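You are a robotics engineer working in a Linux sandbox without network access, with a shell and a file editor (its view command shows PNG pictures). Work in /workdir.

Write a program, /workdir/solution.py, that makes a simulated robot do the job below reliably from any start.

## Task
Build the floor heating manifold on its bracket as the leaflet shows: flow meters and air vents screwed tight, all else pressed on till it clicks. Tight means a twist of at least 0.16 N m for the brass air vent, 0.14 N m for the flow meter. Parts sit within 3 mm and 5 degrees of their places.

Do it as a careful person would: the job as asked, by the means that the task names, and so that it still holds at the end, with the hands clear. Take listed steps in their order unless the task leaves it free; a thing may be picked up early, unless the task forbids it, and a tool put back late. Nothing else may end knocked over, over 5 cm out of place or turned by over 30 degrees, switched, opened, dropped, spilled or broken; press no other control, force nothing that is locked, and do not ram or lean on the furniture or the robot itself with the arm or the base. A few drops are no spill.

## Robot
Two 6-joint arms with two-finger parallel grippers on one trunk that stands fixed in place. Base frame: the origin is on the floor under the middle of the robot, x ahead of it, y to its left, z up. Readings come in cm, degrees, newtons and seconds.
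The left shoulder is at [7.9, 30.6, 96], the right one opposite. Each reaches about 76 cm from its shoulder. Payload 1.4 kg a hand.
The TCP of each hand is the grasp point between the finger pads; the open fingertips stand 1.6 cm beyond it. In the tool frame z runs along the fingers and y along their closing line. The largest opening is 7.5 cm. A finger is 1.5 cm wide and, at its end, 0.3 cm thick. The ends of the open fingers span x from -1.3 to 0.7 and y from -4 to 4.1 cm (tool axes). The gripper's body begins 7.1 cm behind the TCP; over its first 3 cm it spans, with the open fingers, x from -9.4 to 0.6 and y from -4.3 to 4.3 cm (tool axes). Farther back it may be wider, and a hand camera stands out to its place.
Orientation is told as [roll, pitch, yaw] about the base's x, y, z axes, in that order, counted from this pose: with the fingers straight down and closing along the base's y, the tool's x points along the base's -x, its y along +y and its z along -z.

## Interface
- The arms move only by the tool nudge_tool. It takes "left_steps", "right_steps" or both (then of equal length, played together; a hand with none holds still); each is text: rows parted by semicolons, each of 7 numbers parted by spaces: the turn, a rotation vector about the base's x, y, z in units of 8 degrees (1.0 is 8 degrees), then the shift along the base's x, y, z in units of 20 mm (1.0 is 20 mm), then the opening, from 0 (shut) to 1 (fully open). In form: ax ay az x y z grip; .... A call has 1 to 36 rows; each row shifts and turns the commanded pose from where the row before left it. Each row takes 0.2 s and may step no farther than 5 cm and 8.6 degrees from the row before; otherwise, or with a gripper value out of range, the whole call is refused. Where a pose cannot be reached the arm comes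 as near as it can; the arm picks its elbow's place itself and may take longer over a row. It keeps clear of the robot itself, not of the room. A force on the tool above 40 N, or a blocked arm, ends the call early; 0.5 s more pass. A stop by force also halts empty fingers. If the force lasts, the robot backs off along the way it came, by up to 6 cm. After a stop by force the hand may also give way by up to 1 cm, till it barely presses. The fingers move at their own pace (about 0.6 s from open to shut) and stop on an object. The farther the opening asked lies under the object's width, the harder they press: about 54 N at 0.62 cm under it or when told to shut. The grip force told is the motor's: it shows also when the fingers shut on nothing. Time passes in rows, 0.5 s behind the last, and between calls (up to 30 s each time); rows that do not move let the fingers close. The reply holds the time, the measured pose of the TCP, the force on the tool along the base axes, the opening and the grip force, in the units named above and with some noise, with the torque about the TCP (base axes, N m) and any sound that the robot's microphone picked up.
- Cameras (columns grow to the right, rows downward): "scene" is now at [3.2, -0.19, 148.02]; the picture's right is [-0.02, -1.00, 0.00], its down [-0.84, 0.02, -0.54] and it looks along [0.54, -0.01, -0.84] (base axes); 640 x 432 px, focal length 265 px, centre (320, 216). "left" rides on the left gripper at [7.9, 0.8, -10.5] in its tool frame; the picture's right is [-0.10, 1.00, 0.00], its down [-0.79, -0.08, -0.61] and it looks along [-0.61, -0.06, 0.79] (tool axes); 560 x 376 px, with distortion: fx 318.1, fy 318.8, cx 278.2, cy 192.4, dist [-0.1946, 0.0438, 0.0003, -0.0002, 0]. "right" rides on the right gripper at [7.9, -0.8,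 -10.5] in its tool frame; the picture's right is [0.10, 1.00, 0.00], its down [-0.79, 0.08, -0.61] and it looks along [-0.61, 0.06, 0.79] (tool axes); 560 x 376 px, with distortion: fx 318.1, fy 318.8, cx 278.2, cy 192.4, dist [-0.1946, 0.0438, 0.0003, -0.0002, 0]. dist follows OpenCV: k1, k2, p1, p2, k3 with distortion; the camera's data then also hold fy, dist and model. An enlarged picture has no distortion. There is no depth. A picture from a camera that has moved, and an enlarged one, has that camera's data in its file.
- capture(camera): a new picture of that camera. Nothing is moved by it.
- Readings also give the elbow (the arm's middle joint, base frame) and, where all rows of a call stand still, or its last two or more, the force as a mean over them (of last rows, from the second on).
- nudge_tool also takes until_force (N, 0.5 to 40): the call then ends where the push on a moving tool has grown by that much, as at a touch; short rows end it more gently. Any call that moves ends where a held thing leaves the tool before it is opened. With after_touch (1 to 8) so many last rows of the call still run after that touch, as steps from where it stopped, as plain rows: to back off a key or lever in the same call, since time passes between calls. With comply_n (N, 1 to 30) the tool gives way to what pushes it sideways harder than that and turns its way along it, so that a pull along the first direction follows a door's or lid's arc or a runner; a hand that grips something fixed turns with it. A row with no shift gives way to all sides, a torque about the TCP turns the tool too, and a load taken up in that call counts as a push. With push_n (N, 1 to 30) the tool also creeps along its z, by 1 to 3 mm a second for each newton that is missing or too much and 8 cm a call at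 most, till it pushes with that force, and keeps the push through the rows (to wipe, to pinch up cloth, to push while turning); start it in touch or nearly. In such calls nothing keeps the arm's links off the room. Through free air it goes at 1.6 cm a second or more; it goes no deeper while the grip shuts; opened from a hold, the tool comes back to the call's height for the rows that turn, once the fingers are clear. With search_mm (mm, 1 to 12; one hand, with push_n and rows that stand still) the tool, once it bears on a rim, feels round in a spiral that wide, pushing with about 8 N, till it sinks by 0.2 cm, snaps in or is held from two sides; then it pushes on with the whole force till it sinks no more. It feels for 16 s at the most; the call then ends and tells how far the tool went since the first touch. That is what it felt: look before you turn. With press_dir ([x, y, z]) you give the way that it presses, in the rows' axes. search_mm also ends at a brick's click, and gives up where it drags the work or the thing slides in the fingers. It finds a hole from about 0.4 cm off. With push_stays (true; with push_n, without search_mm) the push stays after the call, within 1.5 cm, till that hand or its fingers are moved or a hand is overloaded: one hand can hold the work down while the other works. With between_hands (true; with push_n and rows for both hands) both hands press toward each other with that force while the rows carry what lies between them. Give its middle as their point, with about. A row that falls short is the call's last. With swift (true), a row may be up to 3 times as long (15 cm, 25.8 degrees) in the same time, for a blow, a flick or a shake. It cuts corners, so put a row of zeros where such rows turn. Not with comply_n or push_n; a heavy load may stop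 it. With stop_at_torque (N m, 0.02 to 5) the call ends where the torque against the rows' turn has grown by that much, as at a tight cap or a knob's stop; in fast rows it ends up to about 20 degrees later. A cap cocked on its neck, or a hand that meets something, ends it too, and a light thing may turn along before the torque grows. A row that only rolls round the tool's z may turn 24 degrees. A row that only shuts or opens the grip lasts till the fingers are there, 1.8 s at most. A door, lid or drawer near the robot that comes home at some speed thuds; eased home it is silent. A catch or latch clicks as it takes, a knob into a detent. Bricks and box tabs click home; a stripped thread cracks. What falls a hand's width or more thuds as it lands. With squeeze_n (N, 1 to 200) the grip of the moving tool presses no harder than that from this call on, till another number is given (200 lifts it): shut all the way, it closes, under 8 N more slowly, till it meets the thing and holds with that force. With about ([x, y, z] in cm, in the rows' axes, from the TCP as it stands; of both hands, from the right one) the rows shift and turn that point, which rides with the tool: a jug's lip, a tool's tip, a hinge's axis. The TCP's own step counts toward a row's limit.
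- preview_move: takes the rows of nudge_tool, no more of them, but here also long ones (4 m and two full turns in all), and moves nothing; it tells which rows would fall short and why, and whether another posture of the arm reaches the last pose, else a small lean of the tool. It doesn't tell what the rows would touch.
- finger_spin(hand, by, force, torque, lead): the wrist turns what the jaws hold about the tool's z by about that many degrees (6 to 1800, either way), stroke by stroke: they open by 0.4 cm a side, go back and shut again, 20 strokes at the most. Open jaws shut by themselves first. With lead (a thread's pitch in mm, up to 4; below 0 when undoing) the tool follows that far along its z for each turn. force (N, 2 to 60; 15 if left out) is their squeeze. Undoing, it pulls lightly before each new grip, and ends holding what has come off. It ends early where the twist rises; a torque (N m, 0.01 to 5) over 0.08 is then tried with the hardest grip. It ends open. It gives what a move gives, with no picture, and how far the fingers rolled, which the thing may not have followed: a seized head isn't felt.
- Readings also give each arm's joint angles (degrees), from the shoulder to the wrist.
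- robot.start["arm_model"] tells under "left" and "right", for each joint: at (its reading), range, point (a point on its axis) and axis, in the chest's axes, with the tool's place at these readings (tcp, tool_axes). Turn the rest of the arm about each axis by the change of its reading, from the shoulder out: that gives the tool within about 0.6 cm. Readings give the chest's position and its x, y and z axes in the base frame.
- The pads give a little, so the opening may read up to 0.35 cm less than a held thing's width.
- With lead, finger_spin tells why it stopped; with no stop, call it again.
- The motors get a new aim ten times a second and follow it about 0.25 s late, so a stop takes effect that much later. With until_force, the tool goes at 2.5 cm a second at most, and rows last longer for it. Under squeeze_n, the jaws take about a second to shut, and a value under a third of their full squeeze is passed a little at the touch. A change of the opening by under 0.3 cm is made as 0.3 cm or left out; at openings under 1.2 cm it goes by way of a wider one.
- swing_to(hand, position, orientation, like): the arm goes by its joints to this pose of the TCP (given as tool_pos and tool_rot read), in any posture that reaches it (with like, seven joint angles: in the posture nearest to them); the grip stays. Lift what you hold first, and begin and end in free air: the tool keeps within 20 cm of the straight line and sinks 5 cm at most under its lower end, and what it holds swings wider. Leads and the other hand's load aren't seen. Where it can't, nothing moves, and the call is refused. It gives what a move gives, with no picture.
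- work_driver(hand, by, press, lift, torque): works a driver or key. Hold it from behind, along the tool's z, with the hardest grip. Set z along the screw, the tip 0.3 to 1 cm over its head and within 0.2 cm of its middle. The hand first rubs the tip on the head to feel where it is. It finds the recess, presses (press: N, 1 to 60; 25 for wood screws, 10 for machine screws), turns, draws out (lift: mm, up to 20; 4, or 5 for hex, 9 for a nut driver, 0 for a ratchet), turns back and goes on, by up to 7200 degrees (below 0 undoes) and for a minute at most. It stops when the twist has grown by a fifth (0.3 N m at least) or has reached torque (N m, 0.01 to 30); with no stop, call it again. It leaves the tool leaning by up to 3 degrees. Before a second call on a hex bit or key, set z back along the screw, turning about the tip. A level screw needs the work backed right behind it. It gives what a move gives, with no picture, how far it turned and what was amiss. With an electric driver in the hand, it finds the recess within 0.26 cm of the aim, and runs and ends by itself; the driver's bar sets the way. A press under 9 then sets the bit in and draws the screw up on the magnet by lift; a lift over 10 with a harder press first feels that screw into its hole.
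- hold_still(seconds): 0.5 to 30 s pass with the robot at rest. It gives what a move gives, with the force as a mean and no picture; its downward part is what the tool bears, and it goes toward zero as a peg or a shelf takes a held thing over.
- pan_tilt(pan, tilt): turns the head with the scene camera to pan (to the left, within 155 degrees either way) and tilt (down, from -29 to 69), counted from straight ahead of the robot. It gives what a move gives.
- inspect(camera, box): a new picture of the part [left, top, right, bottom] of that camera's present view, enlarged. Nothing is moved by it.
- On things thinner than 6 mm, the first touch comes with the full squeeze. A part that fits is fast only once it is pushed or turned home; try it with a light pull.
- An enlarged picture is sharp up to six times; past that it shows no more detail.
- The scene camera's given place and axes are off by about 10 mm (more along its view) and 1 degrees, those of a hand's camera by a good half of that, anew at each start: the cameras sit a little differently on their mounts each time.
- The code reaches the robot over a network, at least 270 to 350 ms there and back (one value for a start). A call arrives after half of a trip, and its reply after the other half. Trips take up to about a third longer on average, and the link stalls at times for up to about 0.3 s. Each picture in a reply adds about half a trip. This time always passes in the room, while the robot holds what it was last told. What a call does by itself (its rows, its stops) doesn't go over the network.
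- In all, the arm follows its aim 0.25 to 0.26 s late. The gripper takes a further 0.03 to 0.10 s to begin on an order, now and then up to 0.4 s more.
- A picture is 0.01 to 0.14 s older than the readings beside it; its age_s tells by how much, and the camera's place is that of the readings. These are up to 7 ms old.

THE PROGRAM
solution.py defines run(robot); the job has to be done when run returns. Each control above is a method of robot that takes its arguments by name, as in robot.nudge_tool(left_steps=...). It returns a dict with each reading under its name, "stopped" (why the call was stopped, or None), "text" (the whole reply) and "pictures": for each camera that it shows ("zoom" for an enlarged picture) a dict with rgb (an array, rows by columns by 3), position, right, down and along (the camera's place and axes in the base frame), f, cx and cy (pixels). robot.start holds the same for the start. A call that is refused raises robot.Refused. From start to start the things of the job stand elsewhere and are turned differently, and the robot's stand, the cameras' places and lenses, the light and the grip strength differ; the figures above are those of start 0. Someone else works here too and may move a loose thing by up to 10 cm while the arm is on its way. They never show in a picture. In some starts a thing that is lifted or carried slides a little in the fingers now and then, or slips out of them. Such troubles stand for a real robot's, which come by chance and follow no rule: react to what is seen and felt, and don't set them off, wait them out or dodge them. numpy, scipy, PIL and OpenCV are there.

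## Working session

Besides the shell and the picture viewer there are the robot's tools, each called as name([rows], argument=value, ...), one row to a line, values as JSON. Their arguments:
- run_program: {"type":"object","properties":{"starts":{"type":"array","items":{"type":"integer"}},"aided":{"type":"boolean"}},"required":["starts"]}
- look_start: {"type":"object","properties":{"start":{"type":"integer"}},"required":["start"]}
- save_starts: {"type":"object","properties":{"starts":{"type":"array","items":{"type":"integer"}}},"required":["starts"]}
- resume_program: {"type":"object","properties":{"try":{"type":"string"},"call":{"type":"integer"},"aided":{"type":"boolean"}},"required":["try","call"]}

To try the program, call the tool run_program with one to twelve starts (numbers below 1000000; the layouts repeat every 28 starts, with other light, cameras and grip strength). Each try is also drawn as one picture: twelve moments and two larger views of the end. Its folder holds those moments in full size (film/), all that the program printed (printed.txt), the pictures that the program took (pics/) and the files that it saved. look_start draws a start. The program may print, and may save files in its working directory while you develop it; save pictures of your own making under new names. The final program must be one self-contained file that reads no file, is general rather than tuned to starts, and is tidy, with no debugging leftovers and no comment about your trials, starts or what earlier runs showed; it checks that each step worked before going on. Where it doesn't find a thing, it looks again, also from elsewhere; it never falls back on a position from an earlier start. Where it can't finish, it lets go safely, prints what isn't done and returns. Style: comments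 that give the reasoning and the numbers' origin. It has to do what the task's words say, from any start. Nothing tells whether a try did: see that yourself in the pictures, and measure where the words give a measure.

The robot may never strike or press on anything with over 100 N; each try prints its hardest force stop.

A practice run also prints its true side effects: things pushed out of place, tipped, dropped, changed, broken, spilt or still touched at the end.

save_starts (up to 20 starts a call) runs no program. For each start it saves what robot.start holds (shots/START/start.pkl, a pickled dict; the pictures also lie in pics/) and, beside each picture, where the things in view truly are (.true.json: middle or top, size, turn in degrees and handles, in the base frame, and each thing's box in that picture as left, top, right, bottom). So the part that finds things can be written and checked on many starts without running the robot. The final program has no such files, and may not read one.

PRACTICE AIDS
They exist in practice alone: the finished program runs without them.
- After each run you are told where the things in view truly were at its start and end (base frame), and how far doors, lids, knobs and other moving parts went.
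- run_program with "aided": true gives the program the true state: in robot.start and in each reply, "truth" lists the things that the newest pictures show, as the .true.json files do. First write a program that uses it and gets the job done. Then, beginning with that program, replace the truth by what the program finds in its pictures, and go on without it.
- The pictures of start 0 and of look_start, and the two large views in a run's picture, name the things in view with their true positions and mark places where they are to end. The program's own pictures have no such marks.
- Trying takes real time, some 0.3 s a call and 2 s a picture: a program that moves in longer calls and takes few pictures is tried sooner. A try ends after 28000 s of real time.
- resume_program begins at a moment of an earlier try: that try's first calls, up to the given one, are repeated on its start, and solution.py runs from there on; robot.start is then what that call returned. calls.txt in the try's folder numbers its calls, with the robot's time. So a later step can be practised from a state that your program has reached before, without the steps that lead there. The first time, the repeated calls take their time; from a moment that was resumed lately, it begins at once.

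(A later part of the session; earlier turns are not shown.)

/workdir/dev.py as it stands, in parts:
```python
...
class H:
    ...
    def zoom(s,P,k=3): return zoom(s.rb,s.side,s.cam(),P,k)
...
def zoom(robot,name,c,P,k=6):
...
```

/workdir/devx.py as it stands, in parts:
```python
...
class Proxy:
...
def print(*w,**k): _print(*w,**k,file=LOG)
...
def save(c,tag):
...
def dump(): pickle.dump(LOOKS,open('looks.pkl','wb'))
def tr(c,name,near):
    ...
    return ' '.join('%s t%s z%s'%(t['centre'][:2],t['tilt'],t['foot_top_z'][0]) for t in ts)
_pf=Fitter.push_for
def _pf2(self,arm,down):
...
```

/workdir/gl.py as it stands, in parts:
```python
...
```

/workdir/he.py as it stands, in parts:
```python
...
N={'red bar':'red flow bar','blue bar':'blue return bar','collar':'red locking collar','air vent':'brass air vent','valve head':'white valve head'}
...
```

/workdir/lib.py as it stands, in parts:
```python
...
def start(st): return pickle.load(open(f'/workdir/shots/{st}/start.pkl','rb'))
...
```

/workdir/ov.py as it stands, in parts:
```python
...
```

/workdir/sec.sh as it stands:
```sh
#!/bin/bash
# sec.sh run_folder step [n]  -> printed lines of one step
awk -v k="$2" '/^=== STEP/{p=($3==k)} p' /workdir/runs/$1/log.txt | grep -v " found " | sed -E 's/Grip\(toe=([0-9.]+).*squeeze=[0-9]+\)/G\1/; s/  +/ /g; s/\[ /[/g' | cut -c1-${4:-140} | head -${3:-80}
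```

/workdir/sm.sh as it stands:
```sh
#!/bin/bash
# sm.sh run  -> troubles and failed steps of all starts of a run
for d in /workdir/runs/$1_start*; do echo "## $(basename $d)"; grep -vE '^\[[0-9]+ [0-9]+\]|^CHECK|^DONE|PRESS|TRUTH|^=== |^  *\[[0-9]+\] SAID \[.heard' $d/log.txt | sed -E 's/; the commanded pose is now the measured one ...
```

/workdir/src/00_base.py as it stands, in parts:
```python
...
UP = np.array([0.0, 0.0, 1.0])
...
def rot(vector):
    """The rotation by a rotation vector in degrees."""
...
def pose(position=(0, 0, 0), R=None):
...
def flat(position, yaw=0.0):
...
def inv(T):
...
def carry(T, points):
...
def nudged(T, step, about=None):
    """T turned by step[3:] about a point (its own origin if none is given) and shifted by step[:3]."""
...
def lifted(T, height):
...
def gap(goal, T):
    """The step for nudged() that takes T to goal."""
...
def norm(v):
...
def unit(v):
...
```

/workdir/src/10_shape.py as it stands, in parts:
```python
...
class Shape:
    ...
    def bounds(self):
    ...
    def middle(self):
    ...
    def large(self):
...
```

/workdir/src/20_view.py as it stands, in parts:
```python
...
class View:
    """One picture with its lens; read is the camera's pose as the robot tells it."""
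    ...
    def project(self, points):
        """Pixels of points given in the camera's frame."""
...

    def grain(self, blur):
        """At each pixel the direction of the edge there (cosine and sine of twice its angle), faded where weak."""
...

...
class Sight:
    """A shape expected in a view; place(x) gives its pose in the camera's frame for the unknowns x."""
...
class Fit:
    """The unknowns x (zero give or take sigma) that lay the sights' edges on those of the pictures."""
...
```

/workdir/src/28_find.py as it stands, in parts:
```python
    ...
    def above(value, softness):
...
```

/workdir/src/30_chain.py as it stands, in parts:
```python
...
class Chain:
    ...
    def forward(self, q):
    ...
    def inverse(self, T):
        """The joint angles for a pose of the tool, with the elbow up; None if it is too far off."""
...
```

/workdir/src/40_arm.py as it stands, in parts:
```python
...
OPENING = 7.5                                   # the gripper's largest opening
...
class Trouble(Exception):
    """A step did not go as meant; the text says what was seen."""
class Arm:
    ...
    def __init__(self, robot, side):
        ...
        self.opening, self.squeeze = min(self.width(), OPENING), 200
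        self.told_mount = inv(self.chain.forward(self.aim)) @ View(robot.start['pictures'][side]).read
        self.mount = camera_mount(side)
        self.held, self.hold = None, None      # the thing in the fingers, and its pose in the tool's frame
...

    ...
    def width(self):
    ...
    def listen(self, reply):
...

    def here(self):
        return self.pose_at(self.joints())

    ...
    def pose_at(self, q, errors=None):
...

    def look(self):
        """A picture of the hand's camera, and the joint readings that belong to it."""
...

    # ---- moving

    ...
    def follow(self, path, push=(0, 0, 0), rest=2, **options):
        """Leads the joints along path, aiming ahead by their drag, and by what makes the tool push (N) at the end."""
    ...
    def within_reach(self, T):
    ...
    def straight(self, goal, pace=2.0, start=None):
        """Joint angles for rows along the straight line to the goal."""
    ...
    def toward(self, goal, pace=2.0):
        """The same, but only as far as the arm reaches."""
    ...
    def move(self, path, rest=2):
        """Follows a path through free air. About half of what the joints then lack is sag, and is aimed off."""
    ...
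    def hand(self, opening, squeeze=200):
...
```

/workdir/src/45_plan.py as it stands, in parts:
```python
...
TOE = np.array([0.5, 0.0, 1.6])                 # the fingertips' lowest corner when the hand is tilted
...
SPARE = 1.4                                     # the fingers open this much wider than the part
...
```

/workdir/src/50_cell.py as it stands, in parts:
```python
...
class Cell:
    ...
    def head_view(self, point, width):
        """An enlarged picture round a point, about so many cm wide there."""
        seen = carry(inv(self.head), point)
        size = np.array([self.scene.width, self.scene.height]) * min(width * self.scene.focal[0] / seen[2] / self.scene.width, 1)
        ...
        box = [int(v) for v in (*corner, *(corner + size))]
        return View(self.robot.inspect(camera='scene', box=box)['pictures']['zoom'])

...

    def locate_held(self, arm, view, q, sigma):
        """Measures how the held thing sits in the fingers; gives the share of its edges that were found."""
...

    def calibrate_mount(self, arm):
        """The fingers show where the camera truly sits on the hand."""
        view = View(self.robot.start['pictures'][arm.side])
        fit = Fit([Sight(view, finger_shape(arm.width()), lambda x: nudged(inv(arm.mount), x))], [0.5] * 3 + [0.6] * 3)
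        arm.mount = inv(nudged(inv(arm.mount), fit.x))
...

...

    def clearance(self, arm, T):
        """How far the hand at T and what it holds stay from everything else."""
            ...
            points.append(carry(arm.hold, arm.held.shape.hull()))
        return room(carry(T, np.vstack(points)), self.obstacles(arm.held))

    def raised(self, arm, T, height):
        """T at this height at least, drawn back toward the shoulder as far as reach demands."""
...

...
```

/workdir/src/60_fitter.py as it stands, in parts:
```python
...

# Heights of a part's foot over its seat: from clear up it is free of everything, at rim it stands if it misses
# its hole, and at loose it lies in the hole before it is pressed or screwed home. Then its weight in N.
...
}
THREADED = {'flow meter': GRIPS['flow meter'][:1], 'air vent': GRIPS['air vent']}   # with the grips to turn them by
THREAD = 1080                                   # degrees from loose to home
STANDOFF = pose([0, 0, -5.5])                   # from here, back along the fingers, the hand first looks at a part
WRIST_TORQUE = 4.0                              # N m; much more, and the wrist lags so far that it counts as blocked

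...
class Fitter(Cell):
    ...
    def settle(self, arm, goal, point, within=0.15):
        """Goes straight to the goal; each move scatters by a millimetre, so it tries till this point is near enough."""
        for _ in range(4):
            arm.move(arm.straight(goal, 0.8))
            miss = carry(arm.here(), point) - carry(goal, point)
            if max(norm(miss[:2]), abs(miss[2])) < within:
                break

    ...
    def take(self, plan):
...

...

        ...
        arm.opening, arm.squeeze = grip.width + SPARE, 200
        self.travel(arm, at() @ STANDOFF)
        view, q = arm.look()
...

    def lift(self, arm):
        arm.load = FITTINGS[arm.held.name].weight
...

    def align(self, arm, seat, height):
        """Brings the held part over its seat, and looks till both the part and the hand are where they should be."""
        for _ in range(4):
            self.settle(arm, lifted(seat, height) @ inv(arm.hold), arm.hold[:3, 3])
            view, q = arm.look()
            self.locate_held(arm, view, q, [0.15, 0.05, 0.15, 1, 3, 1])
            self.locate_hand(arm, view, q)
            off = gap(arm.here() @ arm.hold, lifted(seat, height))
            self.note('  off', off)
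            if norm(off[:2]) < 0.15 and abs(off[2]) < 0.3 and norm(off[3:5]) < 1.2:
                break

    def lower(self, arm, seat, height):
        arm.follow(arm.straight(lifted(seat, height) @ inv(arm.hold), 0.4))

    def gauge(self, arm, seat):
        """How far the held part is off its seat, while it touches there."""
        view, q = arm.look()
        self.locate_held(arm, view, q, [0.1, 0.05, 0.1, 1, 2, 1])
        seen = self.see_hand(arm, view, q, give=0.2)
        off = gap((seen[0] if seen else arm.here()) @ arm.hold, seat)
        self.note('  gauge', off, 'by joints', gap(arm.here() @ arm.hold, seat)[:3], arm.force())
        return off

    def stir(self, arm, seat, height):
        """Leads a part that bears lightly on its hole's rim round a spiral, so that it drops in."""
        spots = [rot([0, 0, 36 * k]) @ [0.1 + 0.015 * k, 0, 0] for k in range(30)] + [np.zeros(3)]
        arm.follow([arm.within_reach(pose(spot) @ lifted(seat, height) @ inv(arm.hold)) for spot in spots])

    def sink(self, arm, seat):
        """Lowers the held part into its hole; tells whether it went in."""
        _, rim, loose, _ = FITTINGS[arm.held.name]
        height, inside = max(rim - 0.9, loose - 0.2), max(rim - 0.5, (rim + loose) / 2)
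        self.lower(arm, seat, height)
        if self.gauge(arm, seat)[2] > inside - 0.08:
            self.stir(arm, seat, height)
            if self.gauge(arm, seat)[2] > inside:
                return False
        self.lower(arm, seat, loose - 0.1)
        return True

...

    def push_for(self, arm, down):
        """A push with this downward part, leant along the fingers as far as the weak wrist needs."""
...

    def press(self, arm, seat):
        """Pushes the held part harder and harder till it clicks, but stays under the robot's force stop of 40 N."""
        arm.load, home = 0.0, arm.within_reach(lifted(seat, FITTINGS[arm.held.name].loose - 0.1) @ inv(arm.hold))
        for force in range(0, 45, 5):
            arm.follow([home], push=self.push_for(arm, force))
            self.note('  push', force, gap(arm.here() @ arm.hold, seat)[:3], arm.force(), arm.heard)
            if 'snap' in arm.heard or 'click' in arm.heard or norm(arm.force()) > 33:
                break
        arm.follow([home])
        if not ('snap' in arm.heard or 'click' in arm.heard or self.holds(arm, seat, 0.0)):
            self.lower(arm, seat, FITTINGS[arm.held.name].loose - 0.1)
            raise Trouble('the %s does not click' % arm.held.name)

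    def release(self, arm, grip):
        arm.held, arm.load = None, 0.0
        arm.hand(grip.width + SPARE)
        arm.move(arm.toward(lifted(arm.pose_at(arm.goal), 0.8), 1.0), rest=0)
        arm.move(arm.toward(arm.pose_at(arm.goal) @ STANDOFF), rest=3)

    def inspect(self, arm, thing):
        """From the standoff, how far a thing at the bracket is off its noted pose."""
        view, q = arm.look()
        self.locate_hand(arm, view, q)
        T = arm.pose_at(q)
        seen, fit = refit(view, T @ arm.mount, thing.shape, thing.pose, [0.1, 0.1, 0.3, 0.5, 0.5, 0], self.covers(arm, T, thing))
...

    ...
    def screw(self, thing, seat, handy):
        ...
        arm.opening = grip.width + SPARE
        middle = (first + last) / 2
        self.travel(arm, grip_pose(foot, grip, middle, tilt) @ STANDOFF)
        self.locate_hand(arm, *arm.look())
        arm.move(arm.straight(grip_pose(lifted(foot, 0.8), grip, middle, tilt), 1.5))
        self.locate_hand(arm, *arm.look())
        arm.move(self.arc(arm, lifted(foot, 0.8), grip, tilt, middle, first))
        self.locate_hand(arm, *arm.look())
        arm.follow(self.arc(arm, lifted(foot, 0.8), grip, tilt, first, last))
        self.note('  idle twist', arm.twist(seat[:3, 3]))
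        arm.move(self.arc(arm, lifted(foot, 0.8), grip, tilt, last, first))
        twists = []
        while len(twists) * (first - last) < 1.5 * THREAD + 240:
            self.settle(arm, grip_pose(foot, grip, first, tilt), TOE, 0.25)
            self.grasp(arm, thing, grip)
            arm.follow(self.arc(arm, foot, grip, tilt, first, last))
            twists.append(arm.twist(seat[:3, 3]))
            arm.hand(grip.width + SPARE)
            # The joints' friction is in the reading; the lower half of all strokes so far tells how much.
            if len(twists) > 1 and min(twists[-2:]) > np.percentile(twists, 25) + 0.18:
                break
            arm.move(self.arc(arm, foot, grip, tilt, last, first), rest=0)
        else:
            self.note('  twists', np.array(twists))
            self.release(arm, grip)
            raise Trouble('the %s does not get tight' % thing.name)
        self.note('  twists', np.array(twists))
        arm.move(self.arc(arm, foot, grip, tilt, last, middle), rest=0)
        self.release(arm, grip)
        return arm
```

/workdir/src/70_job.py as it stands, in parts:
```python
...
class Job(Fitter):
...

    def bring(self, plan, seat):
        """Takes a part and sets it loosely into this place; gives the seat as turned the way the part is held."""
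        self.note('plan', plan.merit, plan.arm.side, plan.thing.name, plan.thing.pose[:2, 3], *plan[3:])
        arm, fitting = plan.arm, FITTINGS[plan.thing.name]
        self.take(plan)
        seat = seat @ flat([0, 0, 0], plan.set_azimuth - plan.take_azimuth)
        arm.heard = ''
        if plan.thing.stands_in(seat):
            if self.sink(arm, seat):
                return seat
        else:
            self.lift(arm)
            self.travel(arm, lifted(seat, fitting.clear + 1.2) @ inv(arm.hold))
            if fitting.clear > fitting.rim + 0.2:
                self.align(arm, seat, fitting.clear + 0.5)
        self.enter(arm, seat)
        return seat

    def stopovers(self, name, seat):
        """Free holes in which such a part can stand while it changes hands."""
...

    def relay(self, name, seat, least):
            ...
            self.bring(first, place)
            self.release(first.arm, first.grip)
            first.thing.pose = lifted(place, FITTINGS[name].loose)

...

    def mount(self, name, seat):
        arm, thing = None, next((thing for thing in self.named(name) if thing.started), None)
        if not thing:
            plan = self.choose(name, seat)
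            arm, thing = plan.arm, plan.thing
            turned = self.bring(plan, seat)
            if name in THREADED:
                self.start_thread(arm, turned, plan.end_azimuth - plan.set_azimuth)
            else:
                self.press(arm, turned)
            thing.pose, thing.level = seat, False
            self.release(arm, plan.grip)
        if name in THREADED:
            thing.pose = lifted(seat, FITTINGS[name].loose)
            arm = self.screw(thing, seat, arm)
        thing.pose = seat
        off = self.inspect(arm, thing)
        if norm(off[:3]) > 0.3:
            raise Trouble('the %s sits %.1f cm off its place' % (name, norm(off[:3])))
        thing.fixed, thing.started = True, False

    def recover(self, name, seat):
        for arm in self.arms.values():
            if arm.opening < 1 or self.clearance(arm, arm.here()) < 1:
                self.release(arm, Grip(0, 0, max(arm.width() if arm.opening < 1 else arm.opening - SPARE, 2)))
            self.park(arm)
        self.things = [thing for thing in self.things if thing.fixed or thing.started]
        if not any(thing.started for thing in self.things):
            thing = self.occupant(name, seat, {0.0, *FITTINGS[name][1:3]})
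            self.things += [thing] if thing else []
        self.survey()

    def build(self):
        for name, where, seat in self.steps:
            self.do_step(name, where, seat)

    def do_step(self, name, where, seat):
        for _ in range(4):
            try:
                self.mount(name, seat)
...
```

View /workdir/tmp/m.png

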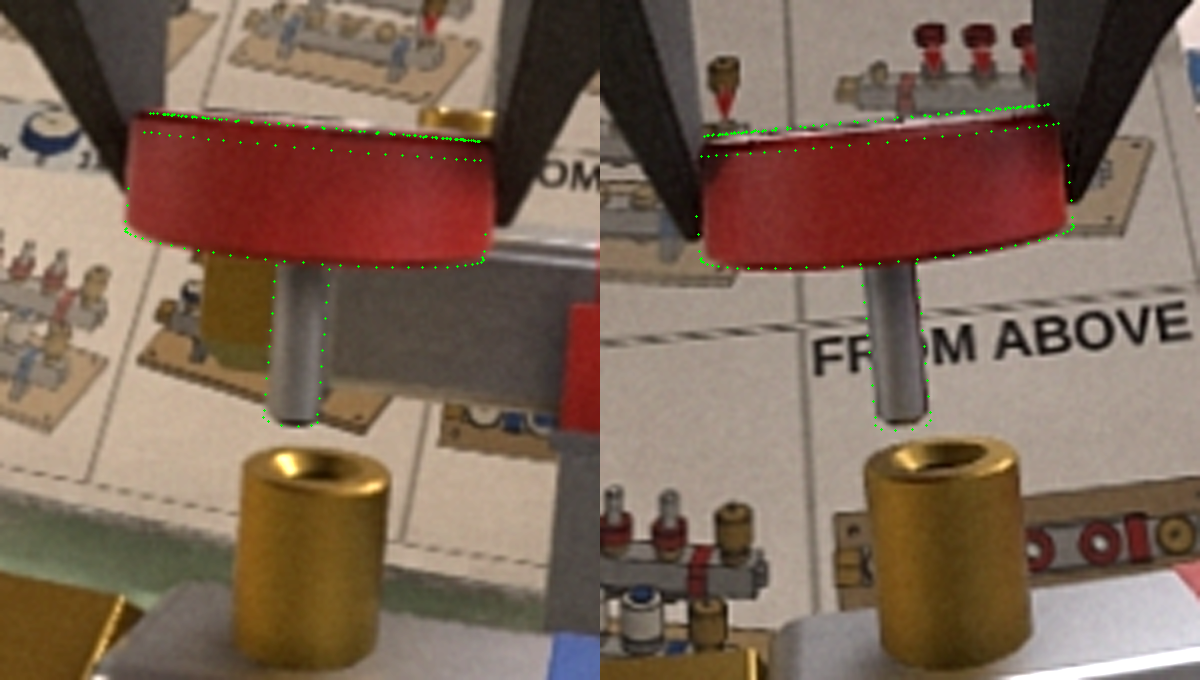

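```bash
cd /workdir; for s in 1 2 4 5 6 8; do echo "## $s"; awk '/^=== STEP/{st=$3} / push .*snap/{l=$0; sub(/.*\] \[/,"",l); sub(/\].*/,"",l); split(l,f," "); printf "%s:%s(%.0f,%.0f,%.0f) ", st,$4,f[1],f[2],f[3]}' runs/026_start$s/log.txt; echo; done; cat > mv.py <<'E'
# mv.py run... : loose things whose true place changed, by the hand pictures' truth
from lib import *
for run in sys.argv[1:]:
    L=pickle.load(open(f'runs/{run}/looks.pkl','rb'));print('##',run);known=[]
    for l in L:
        for t in l['truth']:
            c=np.array(t['centre'])
            if not any(k==t['name'] and norm(c-p)<.6 for k,p in known):
                known.append((t['name'],c))
                if t['tilt']>20 and t['foot_top_z'][0]<80: print(l['call'],t['name'],c,t['tilt'])
E
python mv.py 026_start{1,2,4,5,6,8}; grep -E "found valve|plan" runs/026_start4/log.txt | awk '/plan/{print} /found/{if(n++<9)print}' | cut -c1-130 | sed -E 's/Grip\(toe=([0-9.]+).*squeeze=[0-9]+\)/G\1/' | head -20
```

```text
## 1
0:40(-1,3,26) 1:25(4,-3,20) 7:15(-7,-4,22) 8:10(-1,-1,14) 9:10(-4,-2,15) 10:25(3,2,18) 13:20(0,-0,19) 
## 2
0:25(2,-2,22) 1:35(-8,4,31) 7:5(-6,3,14) 8:10(-0,-0,14) 9:10(-5,-2,14) 10:40(-2,-3,23) 11:20(-0,-1,17) 14:20(-2,-1,21) 
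## 4
0:25(4,-3,20) 1:35(-0,1,27) 7:5(-5,2,11) 8:25(-2,1,22) 9:10(-1,-1,12) 10:30(0,0,22) 11:15(-0,-1,15) 13:20(3,-1,15) 14:25(2,1,23) 
## 5
0:30(1,-2,26) 1:20(0,0,22) 7:10(-1,0,12) 8:35(-7,-1,30) 9:20(-1,0,19) 10:30(1,-0,20) 11:20(0,0,19) 12:25(5,4,15) 14:20(2,1,17) 
## 6
0:20(-1,1,21) 1:20(-2,1,23) 7:20(-4,1,22) 8:15(-4,-2,19) 9:5(-1,-0,11) 10:25(1,0,18) 11:15(-3,-1,19) 13:25(4,-1,20) 14:20(0,-0,18) 
## 8
0:15(-2,2,18) 1:20(-0,1,21) 7:25(-0,0,23) 8:20(-3,-1,21) 9:15(-5,-2,20) 10:20(2,2,17) 11:20(1,1,18) 12:25(7,6,12) 13:35(-4,-3,23) 14:20(1,0,18) 
## 026_start1
1180 white valve head [60.9 64.3  2. ] 90
1224 white valve head [57.7 14.7 76.9] 95
1240 white valve head [58.5 14.8 76.6] 90
## 026_start2
1454 white valve head [ 87.1 -43.1   2. ] 90
1545 red thermometer [70.1  6.5 76. ] 90
## 026_start4
97 white valve head [ 47.8 -35.6  76. ] 90
## 026_start5
1283 red thermometer [68.5  8.4 76.3] 155
## 026_start6
1435 white valve head [ 0.5 85.6  2.7] 180
## 026_start8
[7 2] found valve head 0.71 [ 42.05 -28.43] -0.0
[7 2] found valve head 0.66 [ 45.49 -35.08] 0.0
[7 2] found valve head 0.63 [ 44.85 -20.55] 0.0
[20 48] plan 0.72 left blue bar [49.69 21.43] G3.8000000000000003 45 -52.5 -52.5 -97.5
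[52 104] plan 0.34 left red bar [48.93 29.39] G3.35 50 -30.0 -30.0 -67.5
[84 162] plan 0.52 right flow meter [ 67.04 -32.83] G4.3 65 0.0 67.5 -7.5
[198 437] plan 0.59 right flow meter [ 67.09 -26.84] G4.3 55 -30.0 60.0 -7.5
[347 784] found valve head 0.71 [ 42.06 -28.42] 0.0
[347 784] found valve head 0.62 [ 44.85 -20.55] -0.0
[468 1080] found valve head 0.71 [ 42.06 -28.42] 0.0
[468 1080] found valve head 0.62 [ 44.84 -20.55] -0.0
[588 1373] found valve head 0.7 [ 42.06 -28.42] 0.0
[588 1373] found valve head 0.61 [ 44.84 -20.54] -0.0
[776 1835] plan 1.1 right air vent [ 60.94 -26.74] G2.1 45 22.5 52.5 -30.0
[1271 3110] plan 1.1 left collar [42.02  9.57] G0.3 45 -7.5 -22.5 -52.5
[1333 3230] plan 0.56 left collar [42.7   1.47] G0.3 50 -7.5 -15.0 -30.0
[1394 3351] plan 0.99 right collar [42.84 -9.97] G0.3 45 -7.5 15.0 0.0
[1427 3411] plan 0.76 right valve head [ 42.05 -28.42] G3.0 50 -30.0 22.5 -22.5
[1456 3471] plan 0.76 right valve head [ 44.84 -20.55] G3.0 50 -30.0 45.0 7.5
[1498 3531] plan 0.75 right red thermometer [ 54.69 -26.82] G2.25 45 0.0 7.5 7.5
```

```bash
cd /workdir; for s in 1 2 4 5 6 8; do echo "## $s"; awk '/^=== STEP/{st=$3} / held [0-9]/{l=$0; sub(/.*\[/,"",l); sub(/\]/,"",l); split(l,f," "); if(st<13 && (f[1]^2+f[3]^2>0.04|| f[5]^2>12 || $4<0.45)) print st,$1,$4,l}' runs/026_start$s/log.txt | sed -E 's/ +/ /g' | head -8; done; ./sec.sh 026_start2 2 200 | grep -B6 -A3 "left the tool" | head -14
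```

```text
## 1
10 [1108 0.64 0.23 -0. -0.27 0.23 17.57 -0.37
10 [1113 0.4 -0.23 -0.05 -0. -0.31 6.71 -0.02
## 2
1 [77 0.64 -0.15 -0.02 0.21 0.13 -0.44 -0.07
5 [756 0.7 0.26 -0.01 -0.03 0.26 2.3 -0.32
11 [1412 0.6 -0.03 -0.04 -0.03 0.01 11.34 -0.28
## 4
2 [93 0.69 -0.24 -0. -0.04 0.04 1.06 -0.09
## 5
0 [29 0.87 0.19 -0.02 -0.14 -0.11 0.06 0.42
4 [321 0.86 0.24 -0. -0.19 0.25 1.46 -0.4 
## 6
10 [1323 0.75 -0.08 -0. -0.17 -0.18 -3.93 0.19
11 [1392 0.52 0. -0.03 -0.32 0.46 10.63 -0.86
## 8
0 [35 0.87 0.18 -0.02 0.21 1.42 -3.11 1.35
5 [401 0.63 0.1 0.02 0.02 0.59 -4.75 -0.43
5 [405 0.8 -0.02 -0.01 -0.23 -0.19 -1.24 0.07
[346 734] width 2.5
[351 746] width 2.5
[356 758] width 2.5
[361 770] width 2.51
[366 782] width 2.5
[372 796] width 2.5
 [373] SAID ['stopped in row 13 (left hand): the held thing left the tool; the commanded pose is now the measured one']
flow meter, left socket: left arm stopped in row 13 (left hand): the held thing left the tool; the commanded pose is now the measured one
[380 810] stroke left G1.15 60 22.5 -75.0
[382 821] hand 0.76 1079 [-0.06 -0.09 0.04 -0.01 0. 0.07]
[384 824] hand 0.72 1180 [-0.02 -0.1 -0.03 -0.14 -0.1 -0.18]
```

```bash
cd /workdir
cat > ed.py <<'E'
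def sub(path, old, new):
    path='/workdir/src/'+path;s=open(path).read(); assert s.count(old)==1,(path,old,s.count(old)); open(path,'w').write(s.replace(old,new))
def between(path, a, b, new):
    path='/workdir/src/'+path;s=open(path).read(); i=s.index(a); j=s.index(b,i+1) if b else len(s); open(path,'w').write(s[:i]+new+s[j:])
E
python - <<'E'
from ed import *
A='40_arm.py'
sub(A,'''        self.told_mount = inv(self.chain.forward(self.aim)) @ View(robot.start['pictures'][side]).read
''','''        self.first_view = View(robot.start['pictures'][side])
        self.told_mount = inv(self.chain.forward(self.aim)) @ self.first_view.read
''')
between(A,'    def look(self)','    # ---- moving','''    def look(self, thing=None):
        """A picture of the hand's camera, enlarged round a thing if one is given, and the joint readings at it."""
        if thing:
            seen = carry(inv(self.here() @ self.mount) @ thing.pose, thing.shape.middle())
            box = self.first_view.box_round(seen, 1.5 * (np.ptp(thing.shape.bounds(), axis=0).max() + 2))
            picture = self.listen(self.robot.inspect(camera=self.side, box=box))['pictures']['zoom']
        else:
            picture = self.listen(self.robot.capture(camera=self.side))['pictures'][self.side]
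        view = View(picture)
        return view, self.chain.inverse(view.read @ inv(self.told_mount))

''')
sub('20_view.py','''    def grain(self''','''    def box_round(self, point, width):
        """The part of the picture that is about so many cm wide round a point in the camera's frame."""
        whole = np.array([self.width, self.height])
        size = whole * min(width * self.focal[0] / point[2] / self.width, 1)
        corner = np.clip(self.project(point) - size / 2, 0, whole - size)
        return [int(v) for v in (*corner, *(corner + size))]

    def grain(self''')
C='50_cell.py'
between(C,'        seen = carry(inv(self.head), point)','        return View(self.robot.inspect','''        box = self.scene.box_round(carry(inv(self.head), point), width)
''')
sub(C,'''        view = View(self.robot.start['pictures'][arm.side])
        fit = Fit([Sight(view, finger''','''        fit = Fit([Sight(arm.first_view, finger''')
between(C,'    def locate_held','    def calibrate_mount','''    def check_hold(self, arm, view, q):
        """The fingers hide a part's flanks, so its pose in them is measured anew only where it has plainly slid."""
        hold = arm.hold
        sights = [Sight(view, arm.held.shape, lambda x: inv(arm.mount) @ nudged(hold, x, TOE),
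                        self.covers(arm, arm.pose_at(q), arm.held))]
        stays = Fit(sights, [0.02, 0.02, 0.02, 0.2, 0.2, 0.2], search=False)
        slid = Fit(sights, [0.2, 0.05, 0.2, 1, 3, 1])
        if max(stays.support, slid.support) < 0.45:
            slid = Fit(sights, [0.5, 0.05, 0.5, 2, 10, 2])
        moved = slid.support > max(stays.support + 0.05, 0.45)
        self.note('  held', stays.support, slid.support, 'SLID' if moved else '', slid.x)
        arm.hold = nudged(hold, slid.x if moved else stays.x * [0, 1, 0, 1, 0, 1], TOE)

''')
sub(C,'''    def raised(self''','''    def standoff(self, arm, T, but=None):
        """A pose some 5 cm from T with a clear way to it: back along the fingers, or as much steeper as is needed."""
        def free(share):
            way = share * UP - (1 - share) * T[:3, 2]
            poses = [pose(length * unit(way)) @ T for length in (2.5, 4, 5.5)]
            return min(ease(arm, poses[-1]) / 2, 1.2, *(self.clearance(arm, P, but) for P in poses)), poses[-1]

        return max(map(free, (0, 0.25, 0.5, 0.75)), key=lambda option: option[0])[1]

    def raised(self''')
sub(C,'''    def clearance(self, arm, T):''','''    def clearance(self, arm, T, but=None):''')
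sub(C,'''self.obstacles(arm.held))''','''self.obstacles(arm.held, but))''')

F='60_fitter.py'
between(F,'# Heights of a part','THREADED =','''# Heights of a part's foot over its seat: from clear up it is free of everything, at rim it stands if it misses its
# hole, below throat it is surely in, and at loose it lies before it is pressed or screwed home. Then its weight in N.
Fitting = namedtuple('Fitting', 'clear rim throat loose weight', defaults=[0.0])
FITTINGS = {
    'blue bar': Fitting(2.2, 2.2, 1.55, 0.2, 5.5),
    'red bar': Fitting(2.2, 2.2, 1.55, 0.2, 5.5),
    'flow meter': Fitting(0.8, 0.8, 0.63, 0.53),
    'air vent': Fitting(0.8, 0.8, 0.63, 0.53),
    'collar': Fitting(5.2, 3.8, 3.25, 0.0),
    'valve head': Fitting(1.15, 1.15, 0.75, 0.3),
    'blue thermometer': Fitting(2.0, 2.0, 1.55, 0.4),
    'red thermometer': Fitting(2.0, 2.0, 1.55, 0.4),
}
''')
sub(F,'''STANDOFF = pose([0, 0, -5.5])                   # from here, back along the fingers, the hand first looks at a part
''','''TIGHT = 0.22                                    # N m: a good third more than is asked for the vents
''')
between(F,'        self.travel(arm, at() @ STANDOFF)','    def lift(self','''        self.travel(arm, self.standoff(arm, at(), thing))
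        view, q = arm.look()
        if not (self.locate_thing(arm, view, q, thing, 0.4) or self.locate_thing(arm, view, q, thing, 1.2)):
            raise Trouble('the %s is not where it was' % thing.name)
        arm.move(arm.straight(lifted(at(), 1.0), 1.5), rest=3)
        if not self.locate_thing(arm, *arm.look(), thing, 0.2):
            raise Trouble('the %s is not where it was' % thing.name)
        self.settle(arm, at(), TOE)
        view, q = arm.look(thing)
        if not self.locate_thing(arm, view, q, thing, 0.2):
            raise Trouble('the %s is not where it was' % thing.name)
        hold = inv(arm.pose_at(q)) @ thing.pose
        self.grasp(arm, thing, grip)
        hold[1, 3] -= carry(hold, [0, 0, grip.toe])[1]          # the fingers have centred it
        arm.held, arm.hold = thing, hold

''')
between(F,'    def align(self','    def push_for','''    def align(self, arm, seat, height):
        """Brings the held part over its seat, and looks till both the part and the hand are where they should be."""
        for _ in range(4):
            self.settle(arm, lifted(seat, height) @ inv(arm.hold), arm.hold[:3, 3])
            view, q = arm.look()
            self.check_hold(arm, view, q)
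            self.locate_hand(arm, view, q)
            off = gap(arm.here() @ arm.hold, lifted(seat, height))
            self.note('  off', off)
            if norm(off[:2]) < 0.15 and abs(off[2]) < 0.3 and norm(off[3:5]) < 1.2:
                break

    def lower(self, arm, seat, height):
        arm.follow(arm.straight(lifted(seat, height) @ inv(arm.hold), 0.4))

    def gauge(self, arm, seat):
        """How far the held part is off its seat, while it touches there."""
        view, q = arm.look()
        self.check_hold(arm, view, q)
        seen = self.see_hand(arm, view, q, give=0.2)
        off = gap((seen[0] if seen else arm.here()) @ arm.hold, seat)
        self.note('  gauge', off, 'by joints', gap(arm.here() @ arm.hold, seat)[:3], arm.force())
        return off

    def felt(self, arm, seat):
        """The seat moved sideways to where the joints feel the part in its hole: aimed there, nothing jams."""
        return pose(np.r_[gap(arm.here() @ arm.hold, seat)[:2], 0]) @ seat

    def sink(self, arm, seat, aim):
        """Lowers the held part into its hole, aiming so far beside it. If it bears on the rim, it is led round a
        spiral. Gives the seat as felt, or None if it did not go in."""
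        fitting = FITTINGS[arm.held.name]
        aimed = pose(aim) @ lifted(seat, fitting.throat - 0.1)
        self.lower(arm, aimed, 0)
        for radii in ([], 0.1 + 0.017 * np.arange(30)):
            spots = [rot([0, 0, 36 * k]) @ [radius, 0, 0] for k, radius in enumerate(radii)] + [np.zeros(3)]
            arm.follow([arm.within_reach(pose(spot) @ aimed @ inv(arm.hold)) for spot in spots], push=(0, 0, -2))
            off = self.gauge(arm, seat)
            if off[2] < fitting.throat and norm(off[:2]) < 0.45:
                for height in (fitting.loose + 0.6, fitting.loose - 0.1)[fitting.throat < fitting.loose + 0.8:]:
                    self.lower(arm, self.felt(arm, seat), height)
                return self.felt(arm, seat)

    def enter(self, arm, seat):
        """Brings the held part into its hole from above. The camera is least sure of its distance, so after a miss
        the part is lifted and aimed a little nearer or farther."""
        for shift in (0, -0.15, 0.15, -0.3, 0.3, 0):
            aim = shift * unit(arm.pose_at(arm.goal)[:3, 2] * [1, 1, 0])
            self.align(arm, pose(aim) @ seat, FITTINGS[arm.held.name].rim + 0.45)
            felt = self.sink(arm, seat, aim)
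            if felt is not None:
                return felt
        raise Trouble('the %s does not go in' % arm.held.name)

    def holds(self, arm, seat, height):
        """Whether the part stays down when the hand rises by 7 mm, which pulls with about 5 N."""
        self.lower(arm, seat, height + 0.7)
        stays = self.gauge(arm, seat)[2] < height + 0.25
        if stays:
            self.lower(arm, seat, height)
        return stays

    def start_thread(self, arm, seat, felt, angle):
        """Turns the part that lies in its hole while pushing lightly, till its thread has caught."""
        loose = FITTINGS[arm.held.name].loose
        for _ in range(3):
            turned = [felt @ flat([0, 0, loose - 0.1], a) for a in np.arange(0, angle - 1, -7.5)]
            arm.follow([arm.within_reach(T @ inv(arm.hold)) for T in turned], push=(0, 0, -4))
            if self.holds(arm, felt @ flat([0, 0, 0], angle), loose):
                arm.held.started = True
                return
            arm.move([arm.within_reach(lifted(T, 0.9) @ inv(arm.hold)) for T in turned[::-1]])
            felt = self.enter(arm, seat)
        raise Trouble('the thread of the %s does not catch' % arm.held.name)

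''')
between(F,'    def press(self','    def inspect','''    def press(self, arm, seat):
        """Pushes the held part harder and harder till it clicks, but stays under the robot's force stop of 40 N.
        It is wriggled meanwhile, so that neither it nor the joints stick."""
        arm.load, home = 0.0, lifted(seat, FITTINGS[arm.held.name].loose - 0.1)
        twist = 0 if arm.held.shape.large() else 3.5
        wriggle = [arm.within_reach(nudged(home, np.r_[0, 0, 0, turn]) @ inv(arm.hold)) for turn in
                   ((1, 0, twist), (0, 1, 0), (-1, 0, -twist), (0, -1, 0), (0, 0, 0))]
        for force in range(0, 50, 5):
            arm.follow(wriggle if force > 5 else wriggle[-1:], push=self.push_for(arm, force), rest=1)
            self.note('  push', force, gap(arm.here() @ arm.hold, seat)[:3], arm.force(), arm.heard)
            if arm.clicked() or norm(arm.force()) > 32:
                break
        arm.follow(wriggle[-1:])
        if not (arm.clicked() or self.holds(arm, seat, 0.0)):
            self.lower(arm, home, 0)
            raise Trouble('the %s does not click' % arm.held.name)

    def release(self, arm, opening):
        thing, arm.held, arm.load = arm.held, None, 0.0
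        arm.hand(opening)
        arm.move(arm.toward(lifted(arm.pose_at(arm.goal), 0.8), 1.0), rest=0)
        arm.move(arm.toward(self.standoff(arm, arm.pose_at(arm.goal), thing)), rest=3)

''')
between(F,'        middle = (first + last) / 2',None,'''        middle = (first + last) / 2
        self.travel(arm, self.standoff(arm, grip_pose(foot, grip, middle, tilt), thing))
        self.locate_hand(arm, *arm.look())
        arm.move(arm.straight(grip_pose(lifted(foot, 0.8), grip, middle, tilt), 1.5))
        self.locate_hand(arm, *arm.look())
        arm.move(self.arc(arm, lifted(foot, 0.8), grip, tilt, middle, first))
        self.locate_hand(arm, *arm.look())
        turned, stops = 0, 0
        while stops < 2 and turned < 1.4 * THREAD:
            self.settle(arm, grip_pose(foot, grip, first, tilt), TOE, 0.25)
            self.grasp(arm, thing, grip)
            try:
                arm.follow(self.arc(arm, foot, grip, tilt, first, last), stop_at_torque=TIGHT)
                stops = 0
            except Trouble as trouble:
                self.note('  STOP', str(trouble)[:100])
                if 'torque' not in str(trouble):
                    raise
                stops += 1
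            reached = np.degrees(np.arctan2(*(inv(foot) @ arm.here())[1::-1, 2]))
            turned += first - reached
            self.note('  turned', first - reached, turned, arm.twist(seat[:3, 3]), arm.width())
            arm.hand(grip.width + SPARE)
            arm.move(self.arc(arm, foot, grip, tilt, reached, first if stops < 2 else middle), rest=0)
        self.release(arm, grip.width + SPARE)
        if stops < 2:
            raise Trouble('the %s does not get tight' % thing.name)
        return arm
''')
sub(A,'''    def here(self):''','''    def clicked(self):
        return 'snap' in self.heard or 'click' in self.heard

    def here(self):''')
J='70_job.py'
between(J,'    def bring(self','    def stopovers','''    def bring(self, plan, seat):
        """Takes a part and sets it loosely into this place. Gives the seat, turned the way the part is held: as
        seen and as felt."""
        self.note('plan', plan.merit, plan.arm.side, plan.thing.name, plan.thing.pose[:2, 3], *plan[3:])
        arm, fitting = plan.arm, FITTINGS[plan.thing.name]
        self.take(plan)
        seat = seat @ flat([0, 0, 0], plan.set_azimuth - plan.take_azimuth)
        arm.heard, felt = '', None
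        if plan.thing.stands_in(seat):
            felt = self.sink(arm, seat, np.zeros(3))
        else:
            self.lift(arm)
            self.travel(arm, lifted(seat, fitting.clear + 1.2) @ inv(arm.hold))
            if fitting.clear > fitting.rim + 0.2:
                self.align(arm, seat, fitting.clear + 0.5)
        return seat, self.enter(arm, seat) if felt is None else felt

''')
sub(J,'''            self.release(first.arm, first.grip)
            first.thing.pose = lifted(place, FITTINGS[name].loose)''','''            first.thing.pose, first.thing.level = lifted(place, FITTINGS[name].loose), False
            self.release(first.arm, first.grip.width + SPARE)''')
between(J,'    def mount(self','    def build','''    def mount(self, name, seat):
        arm, thing = None, next((thing for thing in self.named(name) if thing.started and thing.stands_in(seat)), None)
        if not thing:
            plan = self.choose(name, seat)
            arm, thing = plan.arm, plan.thing
            turned, felt = self.bring(plan, seat)
            if name in THREADED:
                self.start_thread(arm, turned, felt, plan.end_azimuth - plan.set_azimuth)
            else:
                self.press(arm, felt)
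            thing.pose, thing.level, thing.fixed = lifted(seat, 0.5 * thing.started), False, not thing.started
            self.release(arm, plan.grip.width + SPARE)
        if name in THREADED:
            arm = self.screw(thing, seat, arm)
            thing.pose = seat
            off = self.inspect(arm, thing)
            if norm(off[:3]) > 0.35:
                raise Trouble('the %s sits %.1f cm off its place' % (name, norm(off[:3])))
            thing.fixed = True
        else:
            thing.fixed = False
            try:
                self.inspect(arm, thing)
            finally:
                thing.fixed = True

    def recover(self, name, seat):
        for arm in self.arms.values():
            if arm.opening < 1 or self.clearance(arm, arm.here()) < 1:
                self.release(arm, min(arm.width() + SPARE, OPENING) if arm.opening < 1 else arm.opening)
            self.park(arm)
        self.things = [thing for thing in self.things if thing.fixed or thing.started]
        for place in [seat] + self.stopovers(name, seat):
            if not any(thing.stands_in(place) and thing.name == name for thing in self.things):
                thing = self.occupant(name, place, {0.0, FITTINGS[name].loose, FITTINGS[name].rim})
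                self.things += [thing] if thing else []
        self.survey()

''')
sub(J,'''        for _ in range(4):
            try:
''','''        for _ in range(4):
            if any(thing.stands_in(seat) for thing in self.named(name, fixed=True)):
                return True
            try:
''')
s=open('devx.py').read();s=s[:s.index('_pf=Fitter.push_for')];open('devx.py','w').write(s)
E
grep -n "STANDOFF\|locate_held\|release(" src/*.py; cat > exp.py <<'E'
def run(robot):
    try: go(robot)
    finally: dump()
STEPS=[0,1,2,5,6,7,10,11,13,14]
def go(robot):
    rb=Proxy(robot);c=Job(rb);c.prepare();save(c,'prep')
    for i,(name,where,seat) in enumerate(c.steps):
        if i not in STEPS: continue
        print('=== STEP',i,name,'t=%.0f'%rb.t)
        ok=c.do_step(name,where,seat);print('DONE' if ok else 'FAILED',i,name,tr(c,name,seat[:3,3]));save(c,str(i))
        if not ok: break
    for a in c.arms.values(): c.park(a)
E
./mk.sh; python - <<'E'
import json,glob
for f in glob.glob('/workdir/runs/0[01]*/pics/*zoom.json')[:400]:
    j=json.load(open(f))
    if j['position'][2]<120: print(f,j);break
E
```

```text
src/60_fitter.py:211:    def release(self, arm, opening):
src/60_fitter.py:281:        self.release(arm, grip.width + SPARE)
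src/70_job.py:68:            self.release(first.arm, first.grip.width + SPARE)
src/70_job.py:94:            self.release(arm, plan.grip.width + SPARE)
src/70_job.py:112:                self.release(arm, min(arm.width() + SPARE, OPENING) if arm.opening < 1 else arm.opening)
/workdir/runs/008_start0/pics/031_zoom.json {'position': [42.58, 17.31, 103.27], 'right': [0.9963, -0.0477, 0.0711], 'down': [-0.0718, -0.0112, 0.9973], 'along': [-0.0468, -0.9988, -0.0145], 'f': 1786.4, 'cx': 12.5, 'cy': 596.6, 'age_s': 0.072}
```

run_program(starts=[2,4,5,6], aided=true)

```text
start 2: the program ran to its end; ended at 1185 s after 555 calls; force stops 0; side effects: none; picture: runs/027_start2/film.png
truly, at the start (base frame, cm): red flow bar middle [48.6, 31.2, 78.3], turned -3.0 degrees; blue return bar middle [48.2, 23.2, 78.3], turned -3.0 degrees; flow meter middle [67.2, -21.6, 78.6], turned -91.0 degrees; flow meter middle [67.1, -27.6, 78.6], turned -91.0 degrees; flow meter middle [67.0, -33.6, 78.6], turned -91.0 degrees; red locking collar middle [42.3, 12.3, 74.9], turned -120.0 degrees; red locking collar middle [43.1, 4.8, 74.9], turned -106.0 degrees; red locking collar middle [42.4, -11.0, 74.9], turned -99.0 degrees; brass air vent middle [61.2, -21.5, 78.3], turned -91.0 degrees; brass air vent middle [61.0, -33.5, 78.3], turned -91.0 degrees; white valve head middle [45.7, -22.6, 76.7], turned -112.0 degrees; white valve head middle [45.4, -29.5, 76.7], turned -112.0 degrees; white valve head middle [42.9, -38.0, 76.7], turned -79.0 degrees; red thermometer middle [54.7, -21.4, 75.8], turned -91.0 degrees; blue thermometer middle [54.5, -33.4, 75.8], turned -91.0 degrees; bar rest middle [49.1, 27.2, 75.3], turned -93.0 degrees
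truly, at the end (base frame, cm): red flow bar middle [62.5, -0.8, 84.3], turned -90.0 degrees; blue return bar middle [52.5, -0.8, 80.3], turned -90.0 degrees; flow meter middle [67.2, -21.6, 78.6], turned -91.0 degrees; flow meter middle [67.1, -27.6, 78.6], turned -91.0 degrees; flow meter middle [62.5, 4.0, 89.0], turned -65.0 degrees; red locking collar middle [62.5, 4.0, 87.9], turned -143.0 degrees; red locking collar middle [43.1, 4.8, 74.9], turned -106.0 degrees; red locking collar middle [42.4, -11.0, 74.9], turned -99.0 degrees; brass air vent middle [52.4, -13.3, 84.7], turned -101.0 degrees; brass air vent middle [62.6, -13.3, 88.7], turned -71.0 degrees; white valve head middle [45.7, -22.6, 76.7], turned -112.0 degrees; white valve head middle [52.5, 4.0, 84.9], turned -90.0 degrees; white valve head middle [52.5, -1.5, 84.8], turned 10.0 degrees; red thermometer middle [62.4, 10.3, 87.5], turned -121.0 degrees; blue thermometer middle [52.5, 10.3, 83.5], turned -84.0 degrees; bar rest middle [49.1, 27.2, 75.3], turned -93.0 degrees

start 4: the program ran to its end; ended at 261 s after 122 calls; force stops 0; side effects: none; picture: runs/027_start4/film.png
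truly, at the start (base frame, cm): red flow bar middle [48.6, 28.8, 78.3], turned 6.0 degrees; blue return bar middle [49.4, 20.8, 78.3], turned 6.0 degrees; flow meter middle [67.7, -27.3, 78.6], turned -90.0 degrees; flow meter middle [67.7, -33.3, 78.6], turned -90.0 degrees; flow meter middle [67.7, -39.3, 78.6], turned -90.0 degrees; red locking collar middle [42.6, 9.0, 74.9], turned -102.0 degrees; red locking collar middle [43.3, 0.9, 74.9], turned -68.0 degrees; red locking collar middle [43.5, -10.5, 74.9], turned -61.0 degrees; brass air vent middle [61.7, -27.3, 78.3], turned -90.0 degrees; brass air vent middle [61.7, -39.3, 78.3], turned -90.0 degrees; white valve head middle [45.4, -21.1, 76.7], turned -65.0 degrees; white valve head middle [42.7, -28.9, 76.7], turned -96.0 degrees; white valve head middle [46.1, -35.6, 76.7], turned -102.0 degrees; red thermometer middle [55.2, -27.2, 75.8], turned -90.0 degrees; blue thermometer middle [55.2, -39.2, 75.8], turned -90.0 degrees; bar rest middle [49.7, 24.9, 75.3], turned -84.0 degrees
truly, at the end (base frame, cm): red flow bar middle [62.5, -0.7, 84.3], turned -90.0 degrees; blue return bar middle [52.5, -0.7, 80.3], turned -90.0 degrees; flow meter middle [67.7, -27.3, 78.6], turned -90.0 degrees; flow meter middle [67.7, -33.3, 78.6], turned -90.0 degrees; flow meter middle [67.7, -39.3, 78.6], turned -90.0 degrees; red locking collar middle [42.6, 9.0, 74.9], turned -102.0 degrees; red locking collar middle [43.3, 0.9, 74.9], turned -68.0 degrees; red locking collar middle [43.5, -10.5, 74.9], turned -61.0 degrees; brass air vent middle [61.7, -27.3, 78.3], turned -90.0 degrees; brass air vent middle [61.7, -39.3, 78.3], turned -90.0 degrees; white valve head middle [45.4, -21.1, 76.7], turned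 -65.0 degrees; white valve head middle [42.7, -28.9, 76.7], turned -96.0 degrees; white valve head middle [46.1, -35.6, 76.7], turned -102.0 degrees; red thermometer middle [55.2, -27.2, 75.8], turned -90.0 degrees; blue thermometer middle [55.2, -39.2, 75.8], turned -90.0 degrees; bar rest middle [49.7, 24.9, 75.3], turned -84.0 degrees

start 5: the program ran to its end; ended at 1214 s after 544 calls; force stops 0; side effects: none; picture: runs/027_start5/film.png
truly, at the start (base frame, cm): red flow bar middle [54.1, 33.0, 78.3], turned -6.0 degrees; blue return bar middle [53.3, 25.0, 78.3], turned -6.0 degrees; flow meter middle [64.8, -25.0, 78.6], turned -81.0 degrees; flow meter middle [65.7, -31.0, 78.6], turned -81.0 degrees; flow meter middle [66.6, -36.9, 78.6], turned -81.0 degrees; red locking collar middle [39.6, 8.2, 74.9], turned -91.0 degrees; red locking collar middle [45.1, -14.2, 74.9], turned -80.0 degrees; red locking collar middle [43.9, -1.6, 74.9], turned -109.0 degrees; brass air vent middle [58.8, -25.9, 78.3], turned -81.0 degrees; brass air vent middle [60.6, -37.8, 78.3], turned -81.0 degrees; white valve head middle [44.4, -21.7, 76.7], turned -109.0 degrees; white valve head middle [42.2, -29.9, 76.7], turned -81.0 degrees; white valve head middle [40.8, -39.0, 76.7], turned -89.0 degrees; red thermometer middle [52.4, -26.9, 75.8], turned -81.0 degrees; blue thermometer middle [54.2, -38.8, 75.8], turned -81.0 degrees; bar rest middle [54.5, 28.9, 75.3], turned -96.0 degrees
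truly, at the end (base frame, cm): red flow bar middle [62.5, -0.8, 84.3], turned -90.0 degrees; blue return bar middle [52.5, -0.8, 80.3], turned -90.0 degrees; flow meter middle [62.5, 4.0, 89.0], turned -15.0 degrees; flow meter middle [65.7, -31.0, 78.6], turned -81.0 degrees; flow meter middle [66.6, -36.9, 78.6], turned -81.0 degrees; red locking collar middle [62.5, 4.0, 87.9], turned -78.0 degrees; red locking collar middle [45.1, -14.2, 74.9], turned -80.0 degrees; red locking collar middle [43.9, -1.6, 74.9], turned -109.0 degrees; brass air vent middle [62.5, -13.3, 88.7], turned -74.0 degrees; brass air vent middle [52.5, -13.3, 84.7], turned -69.0 degrees; white valve head middle [44.4, -21.7, 76.7], turned -109.0 degrees; white valve head middle [52.5, -1.5, 84.8], turned -66.0 degrees; white valve head middle [52.5, 4.0, 84.9], turned 1.0 degrees; red thermometer middle [62.5, 10.3, 87.5], turned -73.0 degrees; blue thermometer middle [52.6, 10.3, 83.5], turned -73.0 degrees; bar rest middle [54.5, 28.9, 75.3], turned -96.0 degrees

start 6: the program ran to its end; ended at 1173 s after 548 calls; force stops 0; side effects: none; picture: runs/027_start6/film.png
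truly, at the start (base frame, cm): red flow bar middle [55.5, 31.1, 78.3], turned -5.0 degrees; blue return bar middle [54.8, 23.1, 78.3], turned -5.0 degrees; flow meter middle [68.9, -24.3, 78.6], turned -94.0 degrees; flow meter middle [68.5, -30.3, 78.6], turned -94.0 degrees; flow meter middle [68.0, -36.3, 78.6], turned -94.0 degrees; red locking collar middle [41.7, 4.5, 74.9], turned -114.0 degrees; red locking collar middle [45.9, -1.7, 74.9], turned -81.0 degrees; red locking collar middle [42.1, -12.8, 74.9], turned -69.0 degrees; brass air vent middle [62.9, -23.9, 78.3], turned -94.0 degrees; brass air vent middle [62.0, -35.8, 78.3], turned -94.0 degrees; white valve head middle [41.3, -20.8, 76.7], turned -81.0 degrees; white valve head middle [48.1, -29.2, 76.7], turned -70.0 degrees; white valve head middle [41.3, -39.6, 76.7], turned -79.0 degrees; red thermometer middle [56.5, -23.4, 75.8], turned -94.0 degrees; blue thermometer middle [55.5, -35.3, 75.8], turned -94.0 degrees; bar rest middle [55.9, 27.1, 75.3], turned -95.0 degrees
truly, at the end (base frame, cm): red flow bar middle [62.5, -0.8, 84.3], turned -90.0 degrees; blue return bar middle [52.5, -0.8, 80.3], turned -90.0 degrees; flow meter middle [68.9, -24.3, 78.6], turned -94.0 degrees; flow meter middle [68.5, -30.3, 78.6], turned -94.0 degrees; flow meter middle [62.5, 4.0, 89.0], turned -60.0 degrees; red locking collar middle [62.5, 4.0, 87.9], turned -111.0 degrees; red locking collar middle [45.9, -1.7, 74.9], turned -81.0 degrees; red locking collar middle [42.1, -12.8, 74.9], turned -69.0 degrees; brass air vent middle [52.5, -13.3, 84.7], turned -22.0 degrees; brass air vent middle [62.5, -13.3, 88.7], turned -65.0 degrees; white valve head middle [48.4, -24.3, 76.0], turned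 -16.0 degrees; white valve head middle [52.6, 4.0, 84.9], turned -34.0 degrees; white valve head middle [48.4, -33.4, 76.7], turned 22.0 degrees; red thermometer middle [56.5, -23.4, 75.8], turned -94.0 degrees; blue thermometer middle [55.5, -35.3, 75.8], turned -94.0 degrees; bar rest middle [55.9, 27.1, 75.3], turned -95.0 degrees
```

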